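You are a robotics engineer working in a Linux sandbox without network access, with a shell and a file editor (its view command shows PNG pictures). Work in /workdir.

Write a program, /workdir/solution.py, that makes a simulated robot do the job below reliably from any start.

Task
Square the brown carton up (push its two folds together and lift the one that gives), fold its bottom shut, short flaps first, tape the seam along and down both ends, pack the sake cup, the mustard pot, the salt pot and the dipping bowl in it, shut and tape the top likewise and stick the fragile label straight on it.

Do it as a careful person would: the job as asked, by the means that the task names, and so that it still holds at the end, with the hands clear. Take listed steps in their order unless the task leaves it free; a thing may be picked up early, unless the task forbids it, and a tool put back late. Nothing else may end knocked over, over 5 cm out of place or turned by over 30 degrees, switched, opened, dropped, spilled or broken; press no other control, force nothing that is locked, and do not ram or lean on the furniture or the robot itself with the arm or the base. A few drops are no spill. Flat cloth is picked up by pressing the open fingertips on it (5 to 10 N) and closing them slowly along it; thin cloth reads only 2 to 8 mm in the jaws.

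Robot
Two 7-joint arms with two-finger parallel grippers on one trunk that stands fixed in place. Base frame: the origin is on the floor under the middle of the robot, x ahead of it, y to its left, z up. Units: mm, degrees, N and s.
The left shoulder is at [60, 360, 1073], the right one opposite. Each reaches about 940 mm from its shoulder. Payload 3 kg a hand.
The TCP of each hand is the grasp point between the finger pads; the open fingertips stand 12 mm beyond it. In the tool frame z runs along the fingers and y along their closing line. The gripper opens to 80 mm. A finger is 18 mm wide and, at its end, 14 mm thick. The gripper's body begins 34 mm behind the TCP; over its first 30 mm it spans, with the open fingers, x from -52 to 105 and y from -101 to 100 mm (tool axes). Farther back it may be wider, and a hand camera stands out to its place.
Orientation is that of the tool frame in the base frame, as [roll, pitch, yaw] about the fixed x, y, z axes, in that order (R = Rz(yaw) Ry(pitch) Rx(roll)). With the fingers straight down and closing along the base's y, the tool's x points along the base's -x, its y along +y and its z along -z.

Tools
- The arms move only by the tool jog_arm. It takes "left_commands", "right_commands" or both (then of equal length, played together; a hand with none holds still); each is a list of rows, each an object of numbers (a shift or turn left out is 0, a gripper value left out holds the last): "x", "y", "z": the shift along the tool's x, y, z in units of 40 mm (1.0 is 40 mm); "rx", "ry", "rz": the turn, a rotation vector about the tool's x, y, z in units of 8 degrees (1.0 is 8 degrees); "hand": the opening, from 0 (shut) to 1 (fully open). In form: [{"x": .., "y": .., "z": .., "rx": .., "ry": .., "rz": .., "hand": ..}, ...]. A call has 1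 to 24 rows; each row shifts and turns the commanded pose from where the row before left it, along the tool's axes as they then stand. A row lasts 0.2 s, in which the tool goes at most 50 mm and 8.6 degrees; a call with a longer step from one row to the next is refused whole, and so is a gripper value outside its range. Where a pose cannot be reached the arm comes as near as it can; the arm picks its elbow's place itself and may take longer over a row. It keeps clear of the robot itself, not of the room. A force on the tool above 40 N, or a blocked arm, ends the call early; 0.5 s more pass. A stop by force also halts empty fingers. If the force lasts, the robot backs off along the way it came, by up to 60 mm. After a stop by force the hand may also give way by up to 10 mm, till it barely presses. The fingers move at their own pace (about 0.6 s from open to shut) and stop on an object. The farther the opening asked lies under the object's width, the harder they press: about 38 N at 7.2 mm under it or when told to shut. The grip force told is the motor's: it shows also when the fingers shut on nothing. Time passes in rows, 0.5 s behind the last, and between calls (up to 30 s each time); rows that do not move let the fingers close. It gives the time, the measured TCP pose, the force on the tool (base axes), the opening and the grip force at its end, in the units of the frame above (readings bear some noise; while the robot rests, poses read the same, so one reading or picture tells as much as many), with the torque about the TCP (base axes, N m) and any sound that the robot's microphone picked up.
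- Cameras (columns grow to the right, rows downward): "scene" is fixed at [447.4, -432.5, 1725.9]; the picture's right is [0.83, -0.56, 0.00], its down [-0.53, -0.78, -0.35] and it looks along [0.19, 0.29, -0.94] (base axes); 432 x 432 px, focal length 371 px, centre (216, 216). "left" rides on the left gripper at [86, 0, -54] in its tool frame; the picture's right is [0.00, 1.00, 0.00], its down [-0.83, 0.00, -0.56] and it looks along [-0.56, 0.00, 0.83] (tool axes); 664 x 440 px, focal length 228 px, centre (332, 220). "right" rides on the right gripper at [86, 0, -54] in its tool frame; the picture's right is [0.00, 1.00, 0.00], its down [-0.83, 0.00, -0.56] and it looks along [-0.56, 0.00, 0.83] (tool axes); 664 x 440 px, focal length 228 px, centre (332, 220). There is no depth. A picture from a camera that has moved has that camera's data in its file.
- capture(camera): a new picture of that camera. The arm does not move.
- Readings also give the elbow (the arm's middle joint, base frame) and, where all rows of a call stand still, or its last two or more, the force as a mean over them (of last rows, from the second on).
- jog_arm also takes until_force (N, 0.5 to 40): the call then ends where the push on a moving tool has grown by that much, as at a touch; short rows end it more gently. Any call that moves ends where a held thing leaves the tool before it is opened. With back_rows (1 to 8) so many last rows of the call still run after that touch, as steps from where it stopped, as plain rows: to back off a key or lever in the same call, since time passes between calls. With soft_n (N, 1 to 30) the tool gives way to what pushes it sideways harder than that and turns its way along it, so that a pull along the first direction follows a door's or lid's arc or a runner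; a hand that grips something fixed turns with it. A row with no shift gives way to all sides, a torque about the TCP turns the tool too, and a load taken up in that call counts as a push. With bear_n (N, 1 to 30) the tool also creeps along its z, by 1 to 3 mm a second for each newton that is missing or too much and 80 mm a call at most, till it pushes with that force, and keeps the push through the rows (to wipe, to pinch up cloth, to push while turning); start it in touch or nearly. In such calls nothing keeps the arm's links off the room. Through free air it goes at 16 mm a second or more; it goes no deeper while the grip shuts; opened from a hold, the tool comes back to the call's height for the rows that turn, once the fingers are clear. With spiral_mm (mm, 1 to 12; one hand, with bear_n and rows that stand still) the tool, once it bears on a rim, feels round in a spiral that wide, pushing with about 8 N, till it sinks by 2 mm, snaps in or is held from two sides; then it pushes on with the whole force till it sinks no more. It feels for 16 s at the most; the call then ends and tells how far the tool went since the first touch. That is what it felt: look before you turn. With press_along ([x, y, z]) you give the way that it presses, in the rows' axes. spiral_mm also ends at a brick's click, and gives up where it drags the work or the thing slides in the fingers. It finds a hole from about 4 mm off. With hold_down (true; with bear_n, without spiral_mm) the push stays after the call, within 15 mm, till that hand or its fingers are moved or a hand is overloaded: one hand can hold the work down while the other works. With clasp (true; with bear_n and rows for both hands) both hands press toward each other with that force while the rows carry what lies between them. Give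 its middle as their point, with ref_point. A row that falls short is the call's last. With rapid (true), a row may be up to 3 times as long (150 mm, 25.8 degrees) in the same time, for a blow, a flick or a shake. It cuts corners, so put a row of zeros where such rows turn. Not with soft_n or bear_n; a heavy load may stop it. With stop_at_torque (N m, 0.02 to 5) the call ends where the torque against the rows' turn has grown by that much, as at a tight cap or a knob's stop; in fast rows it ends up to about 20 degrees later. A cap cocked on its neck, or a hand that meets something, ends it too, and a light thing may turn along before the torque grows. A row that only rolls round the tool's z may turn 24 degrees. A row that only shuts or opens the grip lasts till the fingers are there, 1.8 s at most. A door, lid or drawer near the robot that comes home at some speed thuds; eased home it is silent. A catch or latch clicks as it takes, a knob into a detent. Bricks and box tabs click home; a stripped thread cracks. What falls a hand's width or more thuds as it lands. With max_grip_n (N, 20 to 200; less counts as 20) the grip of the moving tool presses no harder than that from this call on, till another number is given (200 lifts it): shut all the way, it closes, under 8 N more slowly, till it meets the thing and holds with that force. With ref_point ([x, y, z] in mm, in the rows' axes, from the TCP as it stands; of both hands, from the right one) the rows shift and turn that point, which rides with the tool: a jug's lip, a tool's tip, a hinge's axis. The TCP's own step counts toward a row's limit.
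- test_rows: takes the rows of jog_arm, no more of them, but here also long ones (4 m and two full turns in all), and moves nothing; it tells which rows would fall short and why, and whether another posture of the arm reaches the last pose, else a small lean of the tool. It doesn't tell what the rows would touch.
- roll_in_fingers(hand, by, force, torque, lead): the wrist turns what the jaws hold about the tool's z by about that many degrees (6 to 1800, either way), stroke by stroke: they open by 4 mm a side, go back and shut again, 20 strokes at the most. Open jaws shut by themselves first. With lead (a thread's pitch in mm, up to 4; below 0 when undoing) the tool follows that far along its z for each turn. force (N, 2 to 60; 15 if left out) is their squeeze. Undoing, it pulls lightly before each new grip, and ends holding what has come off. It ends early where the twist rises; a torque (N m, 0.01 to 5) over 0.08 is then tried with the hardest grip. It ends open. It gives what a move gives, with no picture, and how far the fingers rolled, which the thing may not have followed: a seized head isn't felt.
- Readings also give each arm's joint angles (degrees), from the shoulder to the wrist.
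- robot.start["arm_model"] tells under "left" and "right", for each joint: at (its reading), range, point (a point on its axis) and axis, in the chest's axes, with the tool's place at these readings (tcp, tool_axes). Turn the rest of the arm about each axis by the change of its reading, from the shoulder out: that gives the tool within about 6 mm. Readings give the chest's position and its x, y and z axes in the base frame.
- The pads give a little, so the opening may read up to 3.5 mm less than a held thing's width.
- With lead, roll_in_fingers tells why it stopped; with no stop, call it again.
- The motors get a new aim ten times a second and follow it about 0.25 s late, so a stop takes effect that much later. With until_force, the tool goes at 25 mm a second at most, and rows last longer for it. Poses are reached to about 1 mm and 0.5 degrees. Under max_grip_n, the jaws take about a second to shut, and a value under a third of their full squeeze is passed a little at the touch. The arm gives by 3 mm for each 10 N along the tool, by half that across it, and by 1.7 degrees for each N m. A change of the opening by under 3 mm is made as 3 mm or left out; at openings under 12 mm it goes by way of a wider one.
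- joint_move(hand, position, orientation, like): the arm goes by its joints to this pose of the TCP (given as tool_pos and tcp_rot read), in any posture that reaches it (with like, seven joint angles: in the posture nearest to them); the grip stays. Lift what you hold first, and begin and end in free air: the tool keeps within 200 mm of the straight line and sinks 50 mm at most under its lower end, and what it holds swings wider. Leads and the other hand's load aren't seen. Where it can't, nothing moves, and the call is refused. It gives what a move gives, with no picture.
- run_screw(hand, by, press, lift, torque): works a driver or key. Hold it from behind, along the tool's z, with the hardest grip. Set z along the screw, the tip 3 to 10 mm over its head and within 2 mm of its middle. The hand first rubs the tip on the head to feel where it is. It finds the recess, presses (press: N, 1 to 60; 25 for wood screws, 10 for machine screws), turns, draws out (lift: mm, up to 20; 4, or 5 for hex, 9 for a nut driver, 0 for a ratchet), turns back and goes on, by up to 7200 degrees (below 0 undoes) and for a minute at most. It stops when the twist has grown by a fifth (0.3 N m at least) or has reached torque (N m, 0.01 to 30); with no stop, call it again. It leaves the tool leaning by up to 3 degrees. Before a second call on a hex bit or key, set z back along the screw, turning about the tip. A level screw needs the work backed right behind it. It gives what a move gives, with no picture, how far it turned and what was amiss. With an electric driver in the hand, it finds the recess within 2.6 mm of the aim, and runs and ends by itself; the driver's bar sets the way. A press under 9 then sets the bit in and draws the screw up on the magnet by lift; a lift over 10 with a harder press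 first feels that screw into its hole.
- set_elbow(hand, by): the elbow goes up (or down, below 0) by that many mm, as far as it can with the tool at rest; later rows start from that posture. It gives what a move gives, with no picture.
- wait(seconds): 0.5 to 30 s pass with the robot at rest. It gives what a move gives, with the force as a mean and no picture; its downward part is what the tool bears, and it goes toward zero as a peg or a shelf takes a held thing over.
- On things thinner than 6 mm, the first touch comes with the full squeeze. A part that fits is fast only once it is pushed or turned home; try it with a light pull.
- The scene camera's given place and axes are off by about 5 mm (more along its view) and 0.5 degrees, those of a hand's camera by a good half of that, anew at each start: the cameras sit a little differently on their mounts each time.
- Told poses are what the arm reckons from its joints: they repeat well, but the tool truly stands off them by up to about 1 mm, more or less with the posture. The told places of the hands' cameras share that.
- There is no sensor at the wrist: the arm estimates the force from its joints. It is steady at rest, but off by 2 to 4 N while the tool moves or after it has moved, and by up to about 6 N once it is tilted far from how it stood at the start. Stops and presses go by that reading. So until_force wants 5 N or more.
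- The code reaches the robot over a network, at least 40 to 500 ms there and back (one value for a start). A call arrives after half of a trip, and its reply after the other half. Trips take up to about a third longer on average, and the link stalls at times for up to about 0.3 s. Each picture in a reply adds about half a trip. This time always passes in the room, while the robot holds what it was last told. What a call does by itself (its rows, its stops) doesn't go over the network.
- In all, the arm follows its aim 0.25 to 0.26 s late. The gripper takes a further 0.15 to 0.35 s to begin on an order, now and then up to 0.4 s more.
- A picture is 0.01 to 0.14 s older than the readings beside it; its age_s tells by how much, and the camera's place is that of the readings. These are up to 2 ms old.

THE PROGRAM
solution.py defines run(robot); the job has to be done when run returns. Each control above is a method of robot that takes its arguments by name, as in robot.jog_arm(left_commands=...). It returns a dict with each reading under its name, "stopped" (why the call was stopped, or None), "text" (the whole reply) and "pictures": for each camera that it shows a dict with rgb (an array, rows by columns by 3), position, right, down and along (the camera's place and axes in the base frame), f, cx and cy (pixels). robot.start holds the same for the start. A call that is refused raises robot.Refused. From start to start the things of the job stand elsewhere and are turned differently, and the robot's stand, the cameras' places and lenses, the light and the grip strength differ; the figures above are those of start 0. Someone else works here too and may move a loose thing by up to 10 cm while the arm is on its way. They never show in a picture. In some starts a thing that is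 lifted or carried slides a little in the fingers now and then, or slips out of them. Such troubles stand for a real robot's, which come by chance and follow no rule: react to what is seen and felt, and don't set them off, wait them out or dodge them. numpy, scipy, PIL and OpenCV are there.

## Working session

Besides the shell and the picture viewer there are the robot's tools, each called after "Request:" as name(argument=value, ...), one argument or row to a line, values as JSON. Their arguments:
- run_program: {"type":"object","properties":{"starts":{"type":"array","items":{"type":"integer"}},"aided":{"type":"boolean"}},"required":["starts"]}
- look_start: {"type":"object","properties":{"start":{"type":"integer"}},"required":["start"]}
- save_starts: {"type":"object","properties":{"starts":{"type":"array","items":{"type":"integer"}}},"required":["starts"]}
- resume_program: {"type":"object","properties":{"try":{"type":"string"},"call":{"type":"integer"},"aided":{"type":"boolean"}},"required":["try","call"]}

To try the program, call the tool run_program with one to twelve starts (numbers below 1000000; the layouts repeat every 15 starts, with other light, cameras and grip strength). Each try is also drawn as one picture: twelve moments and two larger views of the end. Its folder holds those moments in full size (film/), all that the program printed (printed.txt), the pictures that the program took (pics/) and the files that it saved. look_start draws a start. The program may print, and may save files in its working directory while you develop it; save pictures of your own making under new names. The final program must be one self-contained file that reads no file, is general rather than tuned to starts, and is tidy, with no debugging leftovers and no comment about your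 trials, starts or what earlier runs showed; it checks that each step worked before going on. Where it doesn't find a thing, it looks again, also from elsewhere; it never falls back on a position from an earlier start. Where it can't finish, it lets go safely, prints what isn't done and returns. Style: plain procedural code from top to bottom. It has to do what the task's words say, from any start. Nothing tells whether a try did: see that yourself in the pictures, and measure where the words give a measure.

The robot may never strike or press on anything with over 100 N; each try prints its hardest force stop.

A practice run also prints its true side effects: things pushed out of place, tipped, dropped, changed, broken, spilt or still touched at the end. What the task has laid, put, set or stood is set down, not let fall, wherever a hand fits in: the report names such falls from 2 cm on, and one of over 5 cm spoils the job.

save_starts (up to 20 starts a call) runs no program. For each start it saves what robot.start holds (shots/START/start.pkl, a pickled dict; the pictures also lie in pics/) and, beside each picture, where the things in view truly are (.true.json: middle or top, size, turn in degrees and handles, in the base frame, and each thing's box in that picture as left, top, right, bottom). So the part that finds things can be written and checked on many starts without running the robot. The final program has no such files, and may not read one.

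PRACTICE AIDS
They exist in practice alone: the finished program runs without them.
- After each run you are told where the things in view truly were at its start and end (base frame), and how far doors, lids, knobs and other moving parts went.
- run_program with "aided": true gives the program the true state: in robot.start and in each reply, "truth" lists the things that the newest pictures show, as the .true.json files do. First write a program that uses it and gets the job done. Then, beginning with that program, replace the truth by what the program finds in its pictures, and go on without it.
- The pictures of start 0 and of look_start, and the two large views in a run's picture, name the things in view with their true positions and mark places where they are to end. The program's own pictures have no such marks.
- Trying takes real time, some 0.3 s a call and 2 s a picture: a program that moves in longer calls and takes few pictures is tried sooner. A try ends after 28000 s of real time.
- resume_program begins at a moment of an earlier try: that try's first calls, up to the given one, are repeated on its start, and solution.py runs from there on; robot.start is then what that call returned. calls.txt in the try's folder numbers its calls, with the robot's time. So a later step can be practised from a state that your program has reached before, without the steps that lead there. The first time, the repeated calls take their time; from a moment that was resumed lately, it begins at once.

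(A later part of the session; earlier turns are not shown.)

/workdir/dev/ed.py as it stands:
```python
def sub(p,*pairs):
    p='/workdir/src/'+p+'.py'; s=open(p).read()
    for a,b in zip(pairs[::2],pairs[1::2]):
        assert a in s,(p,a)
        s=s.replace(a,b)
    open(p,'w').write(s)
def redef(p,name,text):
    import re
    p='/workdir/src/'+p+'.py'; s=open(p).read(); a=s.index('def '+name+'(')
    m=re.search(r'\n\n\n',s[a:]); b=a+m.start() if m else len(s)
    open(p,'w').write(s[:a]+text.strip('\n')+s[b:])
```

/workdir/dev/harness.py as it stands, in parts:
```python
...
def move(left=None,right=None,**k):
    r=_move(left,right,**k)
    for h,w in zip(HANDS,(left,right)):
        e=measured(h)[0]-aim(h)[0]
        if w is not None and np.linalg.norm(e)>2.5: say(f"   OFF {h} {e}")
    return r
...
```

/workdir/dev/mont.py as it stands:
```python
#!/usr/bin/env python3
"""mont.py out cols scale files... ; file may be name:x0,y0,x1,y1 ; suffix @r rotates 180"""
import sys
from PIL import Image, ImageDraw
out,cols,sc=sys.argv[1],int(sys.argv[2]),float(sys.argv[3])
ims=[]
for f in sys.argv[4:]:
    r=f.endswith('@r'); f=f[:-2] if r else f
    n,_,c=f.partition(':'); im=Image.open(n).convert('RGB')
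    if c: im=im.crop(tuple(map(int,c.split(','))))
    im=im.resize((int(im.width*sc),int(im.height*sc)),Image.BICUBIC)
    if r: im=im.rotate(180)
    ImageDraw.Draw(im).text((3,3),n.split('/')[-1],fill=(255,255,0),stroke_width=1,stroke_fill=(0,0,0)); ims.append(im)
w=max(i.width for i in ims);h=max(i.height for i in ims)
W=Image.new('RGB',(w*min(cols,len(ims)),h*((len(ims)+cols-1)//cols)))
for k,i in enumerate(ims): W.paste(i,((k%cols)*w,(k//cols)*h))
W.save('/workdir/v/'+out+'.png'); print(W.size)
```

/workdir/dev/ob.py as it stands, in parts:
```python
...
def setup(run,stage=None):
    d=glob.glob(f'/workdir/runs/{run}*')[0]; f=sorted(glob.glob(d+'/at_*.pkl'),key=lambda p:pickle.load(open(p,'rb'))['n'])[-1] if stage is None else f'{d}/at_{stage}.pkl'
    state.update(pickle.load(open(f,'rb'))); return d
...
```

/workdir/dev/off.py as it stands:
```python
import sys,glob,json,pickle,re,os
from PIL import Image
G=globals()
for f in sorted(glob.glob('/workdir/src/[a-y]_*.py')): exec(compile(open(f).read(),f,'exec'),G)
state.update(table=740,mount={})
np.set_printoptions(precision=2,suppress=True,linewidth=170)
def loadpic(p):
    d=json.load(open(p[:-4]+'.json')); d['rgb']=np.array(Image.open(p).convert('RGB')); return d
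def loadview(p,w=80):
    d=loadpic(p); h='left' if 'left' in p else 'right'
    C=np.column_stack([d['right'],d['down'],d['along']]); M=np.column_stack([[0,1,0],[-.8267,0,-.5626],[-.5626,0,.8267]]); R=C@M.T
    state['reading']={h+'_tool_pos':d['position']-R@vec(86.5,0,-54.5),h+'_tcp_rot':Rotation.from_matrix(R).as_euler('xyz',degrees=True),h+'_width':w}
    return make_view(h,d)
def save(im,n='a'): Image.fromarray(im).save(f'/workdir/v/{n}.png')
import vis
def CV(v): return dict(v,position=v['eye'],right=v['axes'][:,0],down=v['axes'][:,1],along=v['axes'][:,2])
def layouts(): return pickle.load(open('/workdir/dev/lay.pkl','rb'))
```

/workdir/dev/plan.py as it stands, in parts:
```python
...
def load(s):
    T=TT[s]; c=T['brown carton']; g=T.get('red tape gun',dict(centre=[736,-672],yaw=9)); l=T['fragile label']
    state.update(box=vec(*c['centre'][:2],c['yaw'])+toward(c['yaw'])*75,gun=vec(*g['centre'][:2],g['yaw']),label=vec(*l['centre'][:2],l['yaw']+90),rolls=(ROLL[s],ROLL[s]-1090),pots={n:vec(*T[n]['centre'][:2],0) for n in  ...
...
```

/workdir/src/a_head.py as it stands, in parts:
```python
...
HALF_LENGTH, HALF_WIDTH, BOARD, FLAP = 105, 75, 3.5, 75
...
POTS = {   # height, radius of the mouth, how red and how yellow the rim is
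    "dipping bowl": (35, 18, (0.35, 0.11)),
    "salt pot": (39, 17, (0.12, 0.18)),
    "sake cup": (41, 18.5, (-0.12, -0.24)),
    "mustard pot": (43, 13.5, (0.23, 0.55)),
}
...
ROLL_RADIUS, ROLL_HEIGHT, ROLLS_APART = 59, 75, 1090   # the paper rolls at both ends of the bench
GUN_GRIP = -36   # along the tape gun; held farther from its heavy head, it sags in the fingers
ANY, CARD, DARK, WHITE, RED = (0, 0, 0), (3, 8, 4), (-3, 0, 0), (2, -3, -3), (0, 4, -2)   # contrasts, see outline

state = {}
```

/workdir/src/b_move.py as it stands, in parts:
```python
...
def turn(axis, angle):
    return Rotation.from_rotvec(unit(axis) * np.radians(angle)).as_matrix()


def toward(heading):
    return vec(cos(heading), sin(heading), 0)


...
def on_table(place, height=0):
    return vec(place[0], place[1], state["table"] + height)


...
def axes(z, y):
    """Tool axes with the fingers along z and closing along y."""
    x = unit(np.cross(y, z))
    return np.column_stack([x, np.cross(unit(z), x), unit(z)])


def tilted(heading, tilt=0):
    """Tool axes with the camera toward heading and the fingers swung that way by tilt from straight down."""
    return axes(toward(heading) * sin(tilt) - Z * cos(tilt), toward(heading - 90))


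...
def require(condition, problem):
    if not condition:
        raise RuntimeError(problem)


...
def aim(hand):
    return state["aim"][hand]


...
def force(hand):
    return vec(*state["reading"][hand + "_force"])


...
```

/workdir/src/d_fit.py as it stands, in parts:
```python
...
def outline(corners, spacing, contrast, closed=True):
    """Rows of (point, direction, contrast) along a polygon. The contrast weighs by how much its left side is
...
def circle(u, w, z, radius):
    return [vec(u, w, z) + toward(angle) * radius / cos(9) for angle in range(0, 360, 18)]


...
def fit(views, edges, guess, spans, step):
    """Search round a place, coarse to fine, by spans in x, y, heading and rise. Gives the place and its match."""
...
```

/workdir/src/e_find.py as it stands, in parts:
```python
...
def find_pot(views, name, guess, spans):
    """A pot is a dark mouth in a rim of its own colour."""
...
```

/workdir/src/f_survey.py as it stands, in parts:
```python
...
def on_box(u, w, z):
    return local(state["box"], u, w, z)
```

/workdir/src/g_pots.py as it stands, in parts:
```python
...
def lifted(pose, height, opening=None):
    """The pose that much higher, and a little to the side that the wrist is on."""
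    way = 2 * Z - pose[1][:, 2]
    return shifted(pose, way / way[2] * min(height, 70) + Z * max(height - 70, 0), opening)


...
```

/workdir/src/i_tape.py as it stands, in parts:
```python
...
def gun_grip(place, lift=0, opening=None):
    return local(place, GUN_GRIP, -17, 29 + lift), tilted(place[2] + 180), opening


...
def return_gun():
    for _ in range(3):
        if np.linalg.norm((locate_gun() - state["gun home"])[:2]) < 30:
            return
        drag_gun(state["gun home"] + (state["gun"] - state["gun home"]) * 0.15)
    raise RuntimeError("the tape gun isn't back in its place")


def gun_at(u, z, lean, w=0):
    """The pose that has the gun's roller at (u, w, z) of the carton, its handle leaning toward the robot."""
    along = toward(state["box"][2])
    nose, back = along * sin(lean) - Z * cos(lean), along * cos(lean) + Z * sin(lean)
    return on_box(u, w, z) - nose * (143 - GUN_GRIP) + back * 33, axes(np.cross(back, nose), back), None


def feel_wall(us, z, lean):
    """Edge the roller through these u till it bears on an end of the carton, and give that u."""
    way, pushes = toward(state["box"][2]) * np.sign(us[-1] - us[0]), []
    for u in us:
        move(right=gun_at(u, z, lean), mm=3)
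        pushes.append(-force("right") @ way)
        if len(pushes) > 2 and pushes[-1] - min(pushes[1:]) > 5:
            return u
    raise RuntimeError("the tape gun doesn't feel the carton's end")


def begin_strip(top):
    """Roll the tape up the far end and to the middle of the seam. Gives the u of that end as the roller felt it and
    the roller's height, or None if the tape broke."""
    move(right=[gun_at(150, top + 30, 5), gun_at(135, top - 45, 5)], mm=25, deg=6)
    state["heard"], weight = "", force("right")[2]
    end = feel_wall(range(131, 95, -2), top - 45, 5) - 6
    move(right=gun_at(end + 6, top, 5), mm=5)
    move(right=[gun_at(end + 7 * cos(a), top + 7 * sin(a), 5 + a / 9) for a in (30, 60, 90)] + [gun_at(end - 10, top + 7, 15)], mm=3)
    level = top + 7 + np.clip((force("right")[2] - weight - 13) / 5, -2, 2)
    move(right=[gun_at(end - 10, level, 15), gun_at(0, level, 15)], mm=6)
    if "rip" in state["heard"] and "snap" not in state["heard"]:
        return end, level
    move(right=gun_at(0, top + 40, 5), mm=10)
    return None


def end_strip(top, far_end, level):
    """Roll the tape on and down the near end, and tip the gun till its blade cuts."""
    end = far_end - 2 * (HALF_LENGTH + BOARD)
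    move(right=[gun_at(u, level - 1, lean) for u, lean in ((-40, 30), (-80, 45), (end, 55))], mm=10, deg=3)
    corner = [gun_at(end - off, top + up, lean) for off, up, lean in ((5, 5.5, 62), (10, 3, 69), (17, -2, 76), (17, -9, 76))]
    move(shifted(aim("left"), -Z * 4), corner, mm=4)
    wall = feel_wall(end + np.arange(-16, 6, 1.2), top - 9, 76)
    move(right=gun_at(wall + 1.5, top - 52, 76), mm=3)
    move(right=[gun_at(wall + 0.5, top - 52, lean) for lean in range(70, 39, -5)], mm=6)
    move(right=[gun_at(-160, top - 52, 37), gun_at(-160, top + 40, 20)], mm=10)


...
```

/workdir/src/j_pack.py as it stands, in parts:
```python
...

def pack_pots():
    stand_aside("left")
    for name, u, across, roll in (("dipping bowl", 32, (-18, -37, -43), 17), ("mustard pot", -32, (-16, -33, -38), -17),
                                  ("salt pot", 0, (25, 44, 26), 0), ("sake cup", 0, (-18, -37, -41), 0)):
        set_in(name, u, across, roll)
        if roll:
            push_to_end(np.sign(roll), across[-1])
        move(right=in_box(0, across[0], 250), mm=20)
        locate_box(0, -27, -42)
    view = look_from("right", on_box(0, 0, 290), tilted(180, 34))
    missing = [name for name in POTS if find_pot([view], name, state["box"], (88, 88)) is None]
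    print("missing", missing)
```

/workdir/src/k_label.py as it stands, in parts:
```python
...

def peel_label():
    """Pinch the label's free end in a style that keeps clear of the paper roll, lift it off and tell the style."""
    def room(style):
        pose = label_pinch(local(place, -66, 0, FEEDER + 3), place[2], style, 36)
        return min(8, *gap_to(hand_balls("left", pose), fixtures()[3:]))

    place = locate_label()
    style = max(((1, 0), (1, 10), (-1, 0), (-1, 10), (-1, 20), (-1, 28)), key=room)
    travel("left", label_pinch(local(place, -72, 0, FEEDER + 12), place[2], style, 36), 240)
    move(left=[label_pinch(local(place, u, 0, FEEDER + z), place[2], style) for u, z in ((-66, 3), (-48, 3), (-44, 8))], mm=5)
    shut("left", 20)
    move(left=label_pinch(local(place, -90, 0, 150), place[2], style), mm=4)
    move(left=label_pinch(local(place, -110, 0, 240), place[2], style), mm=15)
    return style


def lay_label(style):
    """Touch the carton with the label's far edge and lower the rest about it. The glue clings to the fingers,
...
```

```bash
cd /workdir; for s in 24 26 28; do echo "--- $s"; N=60 W=120 dev/lg 065_start$s 'take_gun:11' | grep -v "OFF" | sed 's/feel_wall:4/fw/; s/w22//' | cut -c1-100; done
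```

```text
--- 24
100 take_gun:11 R[-2,1,-6] gun[790,-551,918]/24
101 lay_strip:4 R[0,1,-3] SLID red tape gun [ 1.9 1.1 11.5] stop gun[793,-410,1090]/-2t95
102 lay_strip:4 R[-1,2,-2] gun[801,-375,1098]/55t109
103 begin_strip:3 R[-1,-2,-4] C[642,-253,866]/-21/90 gun[840,-230,1022]/55t109
104 fw R[0,-1,-3] gun[837,-228,1022]/55t109
105 fw R[0,-1,-3] gun[835,-227,1022]/55t109
106 fw R[0,-1,-4] gun[833,-226,1022]/55t109
107 fw R[0,-1,-3] gun[831,-226,1022]/55t109
108 fw R[1,-1,-3] gun[829,-226,1022]/55t109
109 fw R[4,-1,-3] gun[828,-225,1022]/54t109
110 fw R[5,1,-4] C[642,-252,866]/-21/90 gun[827,-225,1023]/53t109
111 fw R[6,0,-4] gun[826,-224,1022]/51t109
112 fw R[6,0,-3] C[642,-252,866]/-20/90 gun[824,-224,1022]/49t108
113 fw R[6,1,-3] gun[822,-224,1023]/48t108
114 fw R[6,1,-2] gun[821,-223,1024]/46t108
115 fw R[6,2,-3]w23 gun[819,-223,1023]/44t108
116 fw R[6,1,-3]w23 gun[818,-222,1023]/42t108
117 fw R[5,2,-3]w23 gun[816,-222,1024]/41t107
118 fw R[6,2,-3]w23 gun[815,-222,1024]/39t107
119 fw R[6,1,-3]w23 gun[813,-221,1024]/37t107
120 fw R[5,1,-2]w24 gun[811,-221,1024]/35t106
121 fw R[5,0,-2]w24 gun[810,-220,1024]/34t106
run:1483 tape_bottom:1355 tape_seam:1192 lay_strip:1181 w:1468 begin_strip:1131 w:1468 feel_wall:112
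124 run:14 cap scene leaf[1018,-170,873]/-95
--- 26
115 take_gun:11 R[-1,0,-4] gun[751,-611,918]/30
116 lay_strip:4 R[0,4,-3] SLID red tape gun [ 3. 0.4 13.1] stop gun[785,-421,1092]/-2t95
117 lay_strip:4 R[-2,4,-3] gun[798,-378,1102]/55t109
118 begin_strip:3 R[-1,4,-2] gun[838,-233,1026]/55t109
119 fw R[-1,3,-3] gun[834,-231,1027]/55t109
120 fw R[-2,5,-3] gun[832,-230,1027]/55t109
121 fw R[0,4,-2] gun[830,-230,1026]/55t109
122 fw R[0,4,-3] gun[829,-229,1027]/55t109
123 fw R[1,4,-3] gun[827,-229,1026]/54t109
124 fw R[2,3,-3] C[641,-251,866]/-21/90 gun[825,-228,1027]/53t109
125 fw R[4,4,-3] gun[824,-228,1027]/53t109
feel_wall [] -> 119
126 begin_strip:6 R[-1,4,-2] gun[823,-227,1071]/56t109
127 begin_strip:7 R[0,4,-2] C[642,-251,866]/-21/90 gun[783,-212,1083]/32t108
128 begin_strip:9 R[6,4,-2]w23 SLID red tape gun [ 0.1 2.7 -0.4] stop C[641,-252,867]/-21/90 gun[692
129 begin_strip:12 R[0,2,-3] SLID red tape gun [-3.7 -3. -4. ] stop C[641,-251,866]/-21/90 gun[711,-
begin_strip [] -> None
130 begin_strip:3 R[0,4,-3] C[642,-251,866]/-21/90 gun[836,-238,1023]/44t100
131 fw R[-1,3,-4] gun[833,-236,1023]/44t100
132 fw R[-1,3,-3] gun[831,-235,1023]/44t100
133 fw R[-1,4,-3] gun[829,-234,1023]/44t100
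134 fw R[-1,4,-3] gun[827,-234,1023]/44t100
135 fw R[-1,4,-2] gun[825,-233,1023]/44t100
136 fw R[-1,4,-4] gun[823,-232,1023]/43t100
137 fw R[1,3,-3] gun[822,-232,1024]/41t100
138 fw R[2,3,-3] gun[821,-232,1023]/39t100
139 fw R[2,2,-2] C[642,-251,866]/-20/90 gun[820,-231,1024]/38t100
140 fw R[2,2,-4] gun[818,-231,1023]/36t100
141 fw R[2,2,-3] gun[817,-231,1024]/34t100
142 fw R[3,2,-4] gun[815,-230,1024]/32t100
feel_wall [] -> 109
143 begin_strip:6 R[1,3,-1] gun[813,-228,1070]/37t100
144 begin_strip:7 R[0,4,4] gun[773,-213,1081]/14t100
145 begin_strip:9 R[1,2,7] gun[688,-180,1081]/13t100
146 begin_strip:12 R[-1,3,-4] C[643,-251,866]/-20/90 gun[711,-189,1108]/41t99
begin_strip [] -> None
run:1483 tape_bottom:1355 tape_seam:1192 lay_strip:1182 require:121
--- 28
90 take_gun:11 R[0,0,0]w0 stopped in row 10 (right hand): the held thing left the tool bb=87 fb=87 g
91 recover_gun:2 R[0,1,1]w56
92 look_from:1 R[-2,-1,0]w79 fb=86
94 look_from:1 R[-3,-1,2]w79 C[646,-251,867]/-20/90
find_gun [] -> [ 800.6 -486.3 1.3]
96 look_from:1 R[-2,0,2]w79
find_gun [] -> [ 800.8 -486.1 1.5]
98 drag:8 R[-3,-1,0]w40
99 drag:9 R[-4,0,1]w40 TOUCH12 C[646,-251,866]/-20/90 bb=85 fb=85
100 drag:10 R[-3,-3,8]w40 gun[801,-462,769]/1
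101 drag:11 R[-1,-1,0]w40
102 look_from:1 R[-1,0,0]w79 C[646,-252,866]/-20/90
find_gun [] -> [ 801.5 -463.4 1.4]
104 take_gun:7 R[-2,-1,1]w56 C[646,-251,866]/-20/90
105 take_gun:8 R[0,1,2]w56
106 take_gun:8 R[-1,1,0] gun[801,-463,769]/1
107 take_gun:11 R[-1,1,-5] SLID red tape gun [1.5 0.4 9. ] stop C[646,-252,866]/-20/90 gun[821,-464,
108 lay_strip:4 R[0,2,-1] C[646,-252,867]/-19/90 gun[800,-377,1098]/51t104
109 begin_strip:3 R[-2,2,-2] C[646,-251,867]/-19/90 gun[836,-231,1023]/52t104
110 fw R[-2,2,-4] C[646,-251,866]/-19/90 gun[833,-230,1023]/51t104
111 fw R[-4,2,-3] gun[830,-229,1023]/52t104
112 fw R[-3,1,-2] C[646,-251,867]/-19/90 gun[829,-228,1023]/51t104
113 fw R[0,2,-3] C[646,-251,866]/-19/90 gun[827,-228,1024]/50t104
114 fw R[0,1,-2] gun[826,-227,1023]/49t104
115 fw R[2,1,-4] gun[824,-227,1023]/47t104
feel_wall [] -> 121
116 begin_strip:6 R[-4,2,-2] C[647,-251,866]/-19/90 gun[822,-226,1068]/52t104
117 begin_strip:7 R[0,1,-2] bb=86 fb=86 lw=91 gun[784,-212,1080]/22t103
118 begin_strip:9 R[3,0,2]w23 SLID red tape gun [0.5 2.2 0.1] stop C[646,-250,866]/-18/90 lw=92 gun[
119 begin_strip:12 R[-2,3,-4] SLID red tape gun [-2.6 -2.4 -2.7] stop C[647,-250,866]/-18/90 bb=85 f
begin_strip [] -> None
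120 begin_strip:3 R[-2,2,-1] gun[836,-233,1020]/45t100
121 fw R[-3,2,-2] gun[832,-232,1020]/44t100
122 fw R[-3,2,-2] gun[830,-231,1020]/45t100
123 fw R[-2,1,-3] gun[828,-230,1019]/44t100
124 fw R[-1,3,-3] gun[827,-230,1020]/44t100
125 fw R[-1,1,-3] gun[825,-229,1020]/44t100
126 fw R[-1,0,-2] gun[823,-229,1021]/44t100
127 fw R[-2,2,-2] gun[821,-228,1020]/44t100
128 fw R[-2,1,-2] gun[818,-227,1020]/44t100
129 fw R[-1,2,-2] gun[817,-227,1020]/43t100
130 fw R[1,2,-2] gun[816,-227,1021]/41t100
131 fw R[1,2,-4] gun[815,-227,1021]/39t100
132 fw R[1,-1,-5] gun[813,-226,1021]/37t100
133 fw R[0,0,-4] gun[811,-225,1021]/34t100
134 fw R[0,0,-3] C[646,-250,866]/-18/90 gun[810,-225,1021]/33t100
135 fw R[3,2,-2] gun[809,-225,1022]/30t100
feel_wall [] -> 103
136 begin_strip:6 R[1,1,-2] gun[808,-224,1067]/31t100
137 begin_strip:7 R[1,2,-2]w23 bb=86 fb=86 gun[769,-210,1079]/8t99
138 begin_strip:9 R[-1,1,4]w26 SLID red tape gun [0.5 4.8 0.1] stop C[626,-244,866]/-17/90 gun[690,-
139 begin_strip:12 R[-2,1,-5] SLID red tape gun [-2.3 -7.5 0.1] stop bb=85 fb=85 gun[708,-188,1104]/
begin_strip [] -> None
run:1483 tape_bottom:1355 tape_seam:1192 lay_strip:1182 require:121
140 run:14 cap left gun[709,-188,1104]/44t100
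```

```bash
cd /workdir; N=30 W=170 dev/lg 065_start21 '== stick_label'; ls runs/065_start21/pics | grep png | tail -5; ls runs/065_start15/pics | grep png | tail -12 | tr '\n' ' '
```

```text
== stick_label 378
380 look_from:1 L[-2,0,-1]w80
find_label [] -> [896.5 153.2 -16.5]
382 peel_label:8 L[-2,2,-1]w36
383 peel_label:9 L[-2,1,-1]w36
384 peel_label:10 L[-2,0,1]w2 labe[905,151,820]/-106
385 peel_label:11 L[1,0,-1]w0 stopped in row 8 (left hand): the held thing left the tool labe[892,154,815]/-107
run:1483 stick_label:1330 peel_label:1298 move:1460 move:190
427_right.png
432_left.png
437_left.png
438_right.png
439_scene.png
380_right.png 424_left.png 425_right.png 428_left.png 431_right.png 435_left.png 453_left.png 454_right.png 464_left.png 465_right.png 468_right.png 475_right.png 
```

```bash
cd /workdir; for s in 8 15 21 25 27 29; do python3 - <<EOF
import re
out='';
for l in open('runs/065_start$s/log.txt'):
    m=re.search(r'feel_wall:4 R\[(-?\d+),(-?\d+)',l)
    if m: out+=f" {int(m[1])*.94-int(m[2])*.34:.0f}"+('r' if 'rip' in l else '')
    elif 'feel_wall []' in l: out=' '.join(out.split()[-7:])+' ->'+l.split('->')[1].strip()[:6]
    elif re.search(r'begin_strip:[679]|end_strip:[78]',l):
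        m=re.search(r'R\[(-?\d+),(-?\d+),(-?\d+)\]w(\d+)',l); out+=f" | {int(m[1])*.94-int(m[2])*.34:.0f},{m[3]}"+'r'*l.count(' rip')+'S'*l.count('snap')
        if re.search('begin_strip:9|end_strip:8',l): print($s,out); out=''
    elif 'taped []' in l and 'False' in l: print(l.strip())
    elif 'SLID red' in l: print(l[:80].strip())
EOF
done; grep -m3 -n grasp runs/065_start24/calls.txt | cut -c1-200; head -c 600 runs/065_start24/pics/124_right.json 2>/dev/null; ls runs/065_start24/pics | grep png | tail -3; python3 dev/mont.py a 2 1 $(ls runs/065_start24/pics/*.png | tail -3 | head -2)
```

```text
8 0 0 -0 0 1 3 4r ->117 | 0,-6r | 1,-2r | 1,6rrr
8 -1 -2 -2 -3 -5 -6r -9 ->-114.8 | -7,-3rr | -9,-4S
8 0 0 -1 0 0 2 4r ->115 | 0,-4r | 2,3r | 2,9rrr
8 -1 -1 -1 -4 -5r -5 -9 ->-116.8 | -9,-3rrrS | -8,-5S
15 4 4 6 7 8r 9 10 ->113 | 6,-4r | 5,1r | 6,3rrr
15 4 4 4 1 0r -1 -3 ->-112.8 | -4,-4rr | -3,-7S
15 6 5 5 5 7 8 10r ->115 | 5,-6r | 6,-3 | 5,4rrrr
15 3 4 4 3 2r -1 -2 ->-116.8 | -1,-4rrrS | -1,-5rrrSSSS
21 -0 1 1 2 2 4 5r ->115 | 1,-8r | 1,-6 | 2,1rrr
21 -2 -3 -3 -3 -3 -4 -6r ->-115.6 | -5,-4rr | -5,-8S
21 0 0 1 0 0 2 5r ->115 | -1,-5r | 1,0r | 2,3rrr
21 -0 -1 -1 -4 -6r -8 ->-118.0 | -8,-5rrrS | -6,-6rSS
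25 5 7 9 10 9r 10 12r ->109 | 4,-9r | 4,-7 | 6,-1rrr
25 4 4 4 4 2 1r 0 ->-119.2 | -3,-7rr | -2,-8S
25 6 6 6 6 5 8 11r ->115 | 6,-10r | 5,-8 | 5,-1rrr
25 4 4 4 4 1 0r -2 ->-115.6 | -2,-7rr | 0,-8S
27 -2 -2 -1 1r 1 3 3 ->109 | 1,-1rr | -2,6 | -2,8rrr
27 -2 -2 -2 -4r -7 -7 -9 ->-119.2 | -8,-1rr | -7,-3S
27 -1 -1 1 2 3r 3 3 ->109 | 0,0r | -1,7r | 0,10rrr
27 -3 -3 -3 -3 -5 -8r -9 ->-119.2 | -10,-2rrrS | -5,-2S
29 -2 -1 -2 -2 -0 2 4r ->117 | 2,-2 | 2,3r | 2,8rrr
29 -1 -1 -1 -2 -4r -5 -6 ->-113.6 | -5,-3rr | -7,-2S
156 lay_strip:9 R[-2,0,-3]w22  SLID red tape gun [ 2.7 -0.6 13. ] stop C[649,-25
157 lay_gun:1 R[0,1,-1]w22  SLID red tape gun [-3.   0.  -8.7] stop C[649,-253,8
29 -2 -0 1 1 2 4 4r ->115 | -1,-4 | 1,2r | 2,6rrr
29 -1 -2 -2 -1 -4r -7 ->-118.0 | -5,-4rrrS | -4,-5S
374 lay_strip:9 R[-1,1,-5]w22  SLID red tape gun [-0.5  0.9  4.7] stop C[658,-25
376 lay_gun:1 R[-3,2,-4]w22  SLID red tape gun [ 0.   0.4 -3. ] stop C[658,-253,
377 lay_gun:2 R[-1,0,0]w22  SLID red tape gun [-0.3 -0.1 -2.5] stop C[658,-253,7
152_left.png
153_right.png
154_scene.png
(1328, 440)
```

View /workdir/v/a.png

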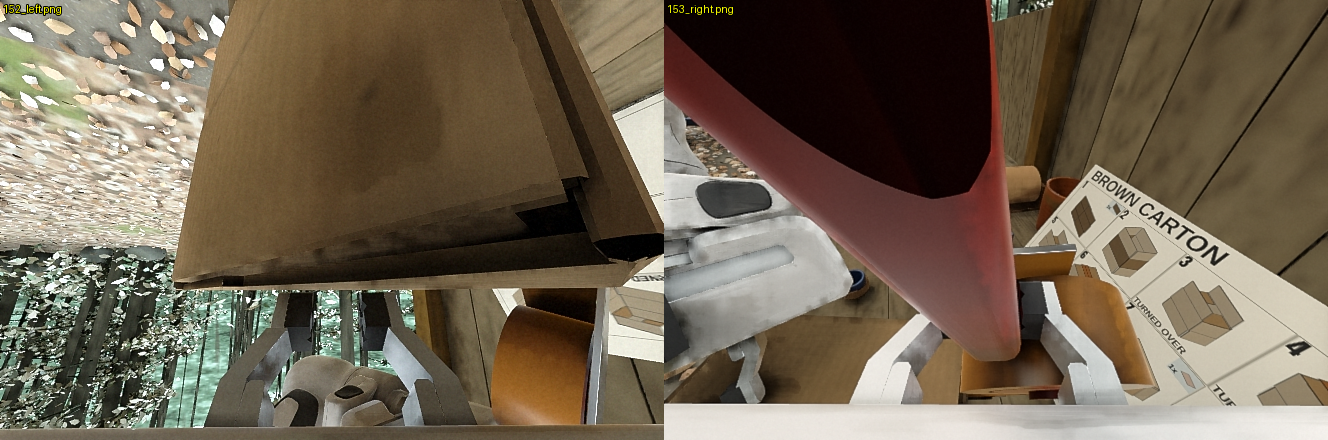

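```bash
cd /workdir; P=runs/065_start15/pics; python3 dev/mont.py a 3 1.25 $P/428_left.png:160,100,500,400 $P/431_right.png:160,100,500,400 $P/465_right.png:160,100,500,400 runs/065_start21/pics/432_left.png:160,60,500,360 runs/065_start21/pics/437_left.png:160,100,500,400 $(python3 - <<'EOF'
import re,glob
# picture of the packed carton in start 8
L=open('/workdir/runs/065_start8/log.txt').read().split('== close_top')[0]
n=len(re.findall(r' cap ',L)); fs=sorted(f for f in glob.glob('/workdir/runs/065_start8/pics/*.png') if '/000_' not in f); print(fs[n-1])
EOF
):160,70,500,370
```

```text
(1275, 750)
```

View /workdir/v/a.png

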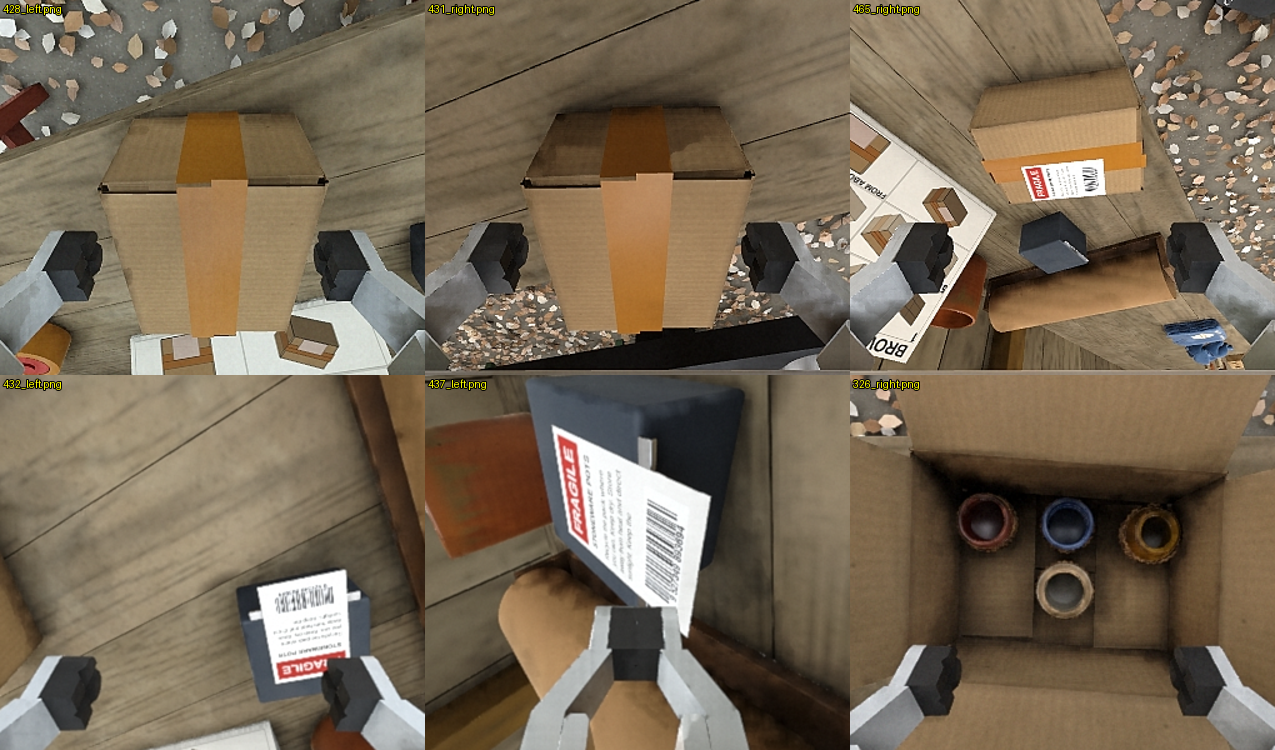

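```bash
cd /workdir; for s in 8 15 25 27 29 21; do echo "-- $s $(python3 -c "
import pickle;d=pickle.load(open('runs/065_start$s/at_stick_label.pkl','rb'));print([round(x) for x in d['rolls']],d['label'].round())")"; N=40 W=200 dev/lg 065_start$s '== stick_label' | grep -E "peel_label:(9|10|11|12)|lay_label|find_label" | sed -E 's/(C\[|[a-z]{2}=)[^ ]*//g; s/SLID fragile label \[[^]]*\] stop//; s/^[0-9]+ //; s/_label//' | tr '\n' ';' | sed 's/  */ /g' | cut -c1-900; echo; done
```

```text
-- 8 [288, -802] [911.  87.   8.]
find [] -> [911.2 87.2 7.6];peel:9 L[-2,-2,0]w35;peel:10 L[3,-2,5]w1 labe[905,88,838]/-82t39;peel:11 L[0,-2,0]w0 labe[850,81,857]/-82t49;peel:12 L[0,-2,0]w0 labe[829,79,946]/-82t51;lay:7 L[1,1,0]w0 labe[714,-154,935]/-111t51;lay:8 L[-1,-2,1]w0 labe[715,-154,895]/-111t51;lay:9 L[0,-2,2]w0 bowl[732,-244,765] labe[691,-145,863]/-111t15 cup[661,-219,764];lay:10 R[0,0,0]w12 labe[692,-145,863]/-111t18;lay:11 R[0,0,-1]w12 labe[691,-145,863]/-111t17;lay:12 R[-1,0,6]w12 labe[691,-145,863]/-111t18;lay:13 L[-1,-2,0]w13 labe[690,-144,860]/-111t17;lay:14 L[-1,-2,0]w13 labe[687,-143,845]/-111;lay:15 L[1,-3,0]w80;lay:16 R[0,0,0]w12 ;find [] -> [ 687. -143.6 -21.3];find [] -> [ 687.8 -143.1 -21.6];

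-- 15 [289, -801] [832.  97.   2.]
find [] -> [830.8 95.8 2. ];peel:9 L[0,0,1]w36;peel:10 L[-1,3,7]w2 labe[837,96,823]/-89;peel:11 L[-1,1,1]w0 labe[777,94,854]/-88t45;peel:12 L[-1,2,-1]w0 labe[753,92,940]/-88t52;lay:7 L[-1,2,2]w0 labe[717,-157,928]/-111t51;lay:8 L[-2,2,0]w0 labe[718,-158,888]/-111t50;lay:9 L[-1,2,2]w0 bowl[734,-238,765] labe[695,-149,859]/-111t5 must[592,-182,769] cup[662,-217,764] salt[682,-163,763];lay:10 R[1,-2,-2]w12 bowl[733,-239,765] labe[695,-149,860]/-111t5 cup[661,-217,764];lay:11 R[-1,-2,-2]w12 bowl[733,-238,765] labe[695,-148,860]/-111t5;lay:12 R[-2,-1,8]w12 labe[695,-148,859]/-111t7;lay:13 L[-2,-1,2]w13 labe[693,-148,857]/-111t11;lay:14 L[-1,1,0]w13 labe[691,-147,846]/-112t4;lay:15 L[-1,2,1]w80;lay:16 R[-1,-1,-2]w12 labe[691,-147,845]/-112;find [] -> [ 690.7 -146.6 -22.3];find [] -> [ 691.4 -146.8 -21.7];

-- 25 [290, -800] [900.  84.  -8.]
find [] -> [899.8 83.8 -7.8];peel:9 L[0,-2,2]w35;peel:10 L[9,-6,9]w0 labe[902,83,827]/-98;peel:11 L[0,-2,1]w0 labe[838,92,857]/-98t48;peel:12 L[1,-3,2]w0 labe[817,94,945]/-98t53;lay:7 L[0,-3,0]w0 labe[712,-154,933]/-110t52;lay:8 L[0,-2,2]w0 labe[712,-154,893]/-110t51;lay:9 L[1,-3,2]w0 labe[688,-146,862]/-110t16;lay:10 R[2,-1,-1]w12 bowl[732,-239,765];lay:11 R[1,0,-2]w12;lay:12 R[0,-1,5]w12 must[594,-189,769];lay:13 L[0,-3,1]w13 labe[685,-144,860]/-111t17;lay:14 L[2,-3,1]w13 labe[682,-143,846]/-111t3;lay:15 L[1,-2,2]w80;lay:16 R[0,2,-2]w12 labe[682,-143,845]/-111;find [] -> [ 683.5 -142.7 -20.8];find [] -> [ 685. -142. -21.1];

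-- 27 [485, -605] [874. 322. -30.]
find [] -> [873.8 320.2 -29.9];peel:9 L[3,1,-1]w36;peel:10 L[6,-2,8]w0 labe[876,321,827]/-120;peel:11 L[1,1,-2]w0 labe[822,352,856]/-120t48;peel:12 L[0,-1,0]w0 labe[804,363,945]/-120t51;lay:7 L[2,-1,-1]w0 labe[725,-97,935]/-111t51;lay:7 L[0,-2,1]w0 labe[715,-154,933]/-110t51;lay:8 L[0,-1,1]w0 labe[714,-154,893]/-110t52;lay:9 L[-1,0,0]w0 labe[694,-147,867]/-110t20;lay:10 R[0,1,2]w12 labe[694,-147,867]/-110t23 cup[661,-218,764];lay:11 R[-1,0,1]w12 labe[694,-146,867]/-110t23;lay:12 R[-3,0,7]w12 labe[693,-146,867]/-110t33;lay:13 L[2,-3,-1]w14 labe[691,-146,864]/-110t23;lay:14 L[2,-2,-1]w14 labe[686,-144,845]/-110;lay:15 L[2,-1,0]w80;lay:16 R[-2,1,0]w12 bowl[734,-244,765];find [] -> [ 686.1 -146. -20.1];find [] -> [ 686.4 -145.7 -20.1];

-- 29 [290, -800] [892.  92. -19.]
find [] -> [892. 91.5 -18.5];peel:9 L[0,-2,0]w36;peel:10 L[2,-2,8]w1 labe[888,92,837]/-109t37;peel:11 L[0,-2,0]w0 labe[834,110,856]/-108t47;peel:12 L[0,-1,0]w0 labe[814,117,944]/-108t50;lay:7 L[0,-2,0]w0 labe[717,-153,931]/-109t51;lay:8 L[0,-1,0]w0 labe[717,-152,890]/-109t52;lay:9 L[0,-2,0]w0 labe[695,-145,864]/-109t18;lay:10 R[-1,0,-1]w12 bowl[738,-238,765] cup[665,-216,764];lay:11 R[0,1,-1]w12;lay:12 R[-4,1,6]w12 bowl[739,-238,765] labe[695,-145,864]/-109t21;lay:13 L[0,-2,0]w13 bowl[738,-238,765] labe[692,-144,861]/-109t17 must[597,-181,769] cup[665,-215,764] salt[686,-161,763];lay:14 L[1,-1,-1]w13 labe[688,-142,845]/-109;lay:15 L[0,-2,0]w80;lay:16 R[0,1,-2]w12;find [] -> [ 688.4 -141.7 -19.6];find [] -> [ 688.4 -141.7 -19.3];

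-- 21 [339, -751] [898. 153. -17.]
find [] -> [896.5 153.2 -16.5];peel:9 L[-2,1,-1]w36;peel:10 L[-2,0,1]w2 labe[905,151,820]/-106;peel:11 L[1,0,-1]w0 stopped in row 8 (left hand): the held thing left the tool labe[892,154,815]/-107;run:1483 stick:1330 peel_label:1298 move:1460 move:190;
```

```bash
cd /workdir; cat dev/ob.py | head -40; grep -n "def loadview" -A14 dev/off.py
```

```text
# ob.py run picL picR base short long [x y yaw]: overlay of find_box
from off import *
def setup(run,stage=None):
    d=glob.glob(f'/workdir/runs/{run}*')[0]; f=sorted(glob.glob(d+'/at_*.pkl'),key=lambda p:pickle.load(open(p,'rb'))['n'])[-1] if stage is None else f'{d}/at_{stage}.pkl'
    state.update(pickle.load(open(f,'rb'))); return d
def overlay(v,rows,place,s=2,col=(0,255,255)):
    im=cv2.resize(v['rgb'],None,fx=s,fy=s,interpolation=cv2.INTER_CUBIC)
    P=project(v,np.array([local(place,*r[:3]) for r in rows]))
    for p in P: cv2.circle(im,tuple(np.round((p+.5)*s-.5).astype(int)),1,col,-1)
    c=((P.min(0)+P.max(0))/2*s).astype(int); x0=np.clip(c[0]-300,0,im.shape[1]-600); y0=np.clip(c[1]-280,0,im.shape[0]-560)
    return im[y0:y0+560,x0:x0+600]
if __name__=='__main__':
    a=sys.argv; d=setup(a[1]); views=[loadview(glob.glob(f'{d}/pics/{n}_*.png')[0]) for n in a[2:4]]; shape=list(map(float,a[4:7]))
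    g=vec(*a[7:10]) if len(a)>7 else state['box']
    place,score=find_box(views,g,(16,16,7),shape)[:2]; print(place,score)
    F=box_faces(*shape); walls,flaps=list(F[:4]),list(F[4:])
    rows=np.vstack([outline([c + b, c, c + a], 10, ANY, False) for c, a, b in walls]+[outline([c, c + b, c + a + b, c + a], 10, ANY, False) for c, a, b in flaps])
    save(np.hstack([overlay(v,unhidden(rows,v,place,walls+flaps),place) for v in views]))
9:def loadview(p,w=80):
10-    d=loadpic(p); h='left' if 'left' in p else 'right'
11-    C=np.column_stack([d['right'],d['down'],d['along']]); M=np.column_stack([[0,1,0],[-.8267,0,-.5626],[-.5626,0,.8267]]); R=C@M.T
12-    state['reading']={h+'_tool_pos':d['position']-R@vec(86.5,0,-54.5),h+'_tcp_rot':Rotation.from_matrix(R).as_euler('xyz',degrees=True),h+'_width':w}
13-    return make_view(h,d)
14-def save(im,n='a'): Image.fromarray(im).save(f'/workdir/v/{n}.png')
15-import vis
16-def CV(v): return dict(v,position=v['eye'],right=v['axes'][:,0],down=v['axes'][:,1],along=v['axes'][:,2])
17-def layouts(): return pickle.load(open('/workdir/dev/lay.pkl','rb'))
```

```bash
cd /workdir/dev; cat > t.py <<'EOF'
from ob import *
import re
for s in (8,15,21,25,27,29):
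    d=setup(f'065_start{s}','close_top')
    n=len(re.findall(r' cap ',open(d+'/log.txt').read().split('== close_top')[0])); f=sorted(f for f in glob.glob(d+'/pics/*.png') if '/000_' not in f)[n-1]
    v=loadview(f); o=f'{s}: '
    for name,u,w in (("dipping bowl",68,-43),("mustard pot",-68,-40),("salt pot",0,26),("sake cup",0,-41),("sake cup",65,35),("salt pot",-65,35)):
        h,m,_=POTS[name]
        p,sc=fit([v],outline(circle(0,0,h+BOARD,m),99,DARK),on_box(u,w,0)[:2],(24,24),3)
        q=turn(Z,-state['box'][2])@(on_table(p)-on_box(0,0,0)); o+=f"{name[:4]} {q[0]:.0f},{q[1]:.0f} {sc:.2f}; "
    print(o)
EOF
python3 t.py
```

```text
8: dipp 76,-39 0.86; must -76,-39 0.86; salt -0,18 0.85; sake 1,-42 0.74; sake 89,52 0.22; salt -88,61 0.25; 
15: dipp 76,-36 0.91; must -77,-31 0.83; salt 2,17 0.89; sake 1,-41 0.78; sake 91,56 0.21; salt -85,10 0.25; 
21: dipp 74,-35 0.86; must -77,-37 0.86; salt 1,16 0.85; sake -0,-39 0.66; sake 81,57 0.20; salt -95,57 0.27; 
25: dipp 73,-36 0.86; must -73,-38 0.86; salt -1,21 0.84; sake 1,-39 0.69; sake 85,53 0.24; salt -80,59 0.12; 
27: dipp 77,-41 0.88; must -75,-33 0.71; salt 2,16 0.88; sake -0,-42 0.73; sake 84,58 0.20; salt -72,61 0.15; 
29: dipp 74,-40 0.87; must -77,-31 0.87; salt 1,16 0.87; sake -2,-43 0.79; sake 91,57 0.24; salt -89,56 0.27; 
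```

```bash
cd /workdir; cat > /tmp/e.py <<'EOF'
import sys; sys.path.insert(0,'/workdir/dev')
from ed import *
sub('a_head','''GUN_GRIP = -36   # along the tape gun; held farther from its heavy head, it sags in the fingers
''','''GUN_GRIP, GUN_TILT = -37, -17   # the head-heavy tape gun can't sag from here: its handle lies against the hand
''')
sub('i_tape','tilted(place[2] + 180), opening','tilted(place[2] + 180, GUN_TILT), opening',
'''    return on_box(u, w, z) - nose * (143 - GUN_GRIP) + back * 33, axes(np.cross(back, nose), back), None''',
'''    R = axes(np.cross(back, nose), back) @ turn(Y, GUN_TILT)
    return on_box(u, w, z) - nose * (143 - GUN_GRIP) + back * 33, R, None''',
'top - 52','top - 48')
redef('i_tape','feel_wall','''
def feel_wall(us, z, lean):
    """Edge the roller through these u till the tape is heard to take on an end of the carton, or that end is felt.
    Gives the u at which it bears lightly."""
    way, pushes, state["heard"] = np.sign(us[-1] - us[0]), [], ""
    for u in us:
        move(right=gun_at(u, z, lean), mm=3)
        pushes.append(-way * force("right") @ toward(state["box"][2]))
        if "rip" in state["heard"] or len(pushes) > 2 and pushes[-1] - min(pushes[1:]) > 5.5:
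            return u + way
    raise RuntimeError("the tape gun doesn't feel the carton's end")
''')
sub('i_tape','''    state["heard"], weight = "", force("right")[2]
''','''    weight = force("right")[2]
''')
sub('j_pack','''    missing = [name for name in POTS if find_pot([view], name, state["box"], (88, 88)) is None]
    print("missing", missing)
''','''    for name, u, across, _ in places:
        mouth = outline(circle(0, 0, POTS[name][0] + BOARD, POTS[name][1]), 99, DARK)
        score = fit([view], mouth, on_box(72 * np.sign(u), across[-1], 0)[:2], (27, 27), 3)[1]
        require(score > 0.4, f"the {name} doesn't stand in the carton")
''','''    for name, u, across, roll in (("dipping bowl", 32, (-18, -37, -43), 17), ("mustard pot", -32, (-16, -33, -38), -17),
                                  ("salt pot", 0, (25, 44, 26), 0), ("sake cup", 0, (-18, -37, -41), 0)):
''','''    for name, u, across, roll in places:
''','''def pack_pots():
''','''def pack_pots():
    places = (("dipping bowl", 32, (-18, -37, -43), 17), ("mustard pot", -32, (-16, -33, -38), -17),
              ("salt pot", 0, (25, 44, 26), 0), ("sake cup", 0, (-18, -37, -41), 0))
''')
sub('k_label','def peel_label():','def peel_label(bite):',
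'''    """Pinch the label's free end in a style that keeps clear of the paper roll, lift it off and tell the style."""''',
'''    """Pinch that much of the label's free end in a style that keeps clear of the paper roll, lift it off and tell the style."""''',
'((-66, 3), (-48, 3), (-44, 8))','((-66, 3), (bite - 61, 3), (bite - 57, 8))',
'''    for _ in range(3):
        lay_label(peel_label())
''','''    for bite in (16, 18, 20, 17):
        try:
            lay_label(peel_label(bite))
        except Slip:
            move(left=lifted(aim("left"), 80, 36), mm=8)
''')
EOF
python3 /tmp/e.py; grep -H "pick_pot.*False" runs/06[1-5]*/log.txt | cut -c1-90 | sort | uniq -c | head; dev/build
```

```text
      1 runs/061_start0/log.txt:   pick_pot ['dipping bowl'] -> False
      1 runs/061_start10/log.txt:   pick_pot ['salt pot'] -> False
      1 runs/061_start12/log.txt:   pick_pot ['sake cup'] -> False
      1 runs/061_start5/log.txt:   pick_pot ['dipping bowl'] -> False
      1 runs/062_start10/log.txt:   pick_pot ['salt pot'] -> False
      1 runs/062_start12/log.txt:   pick_pot ['mustard pot'] -> False
      1 runs/062_start2/log.txt:   pick_pot ['mustard pot'] -> False
      2 runs/065_start8/log.txt:   pick_pot ['mustard pot'] -> False
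built 1497
```

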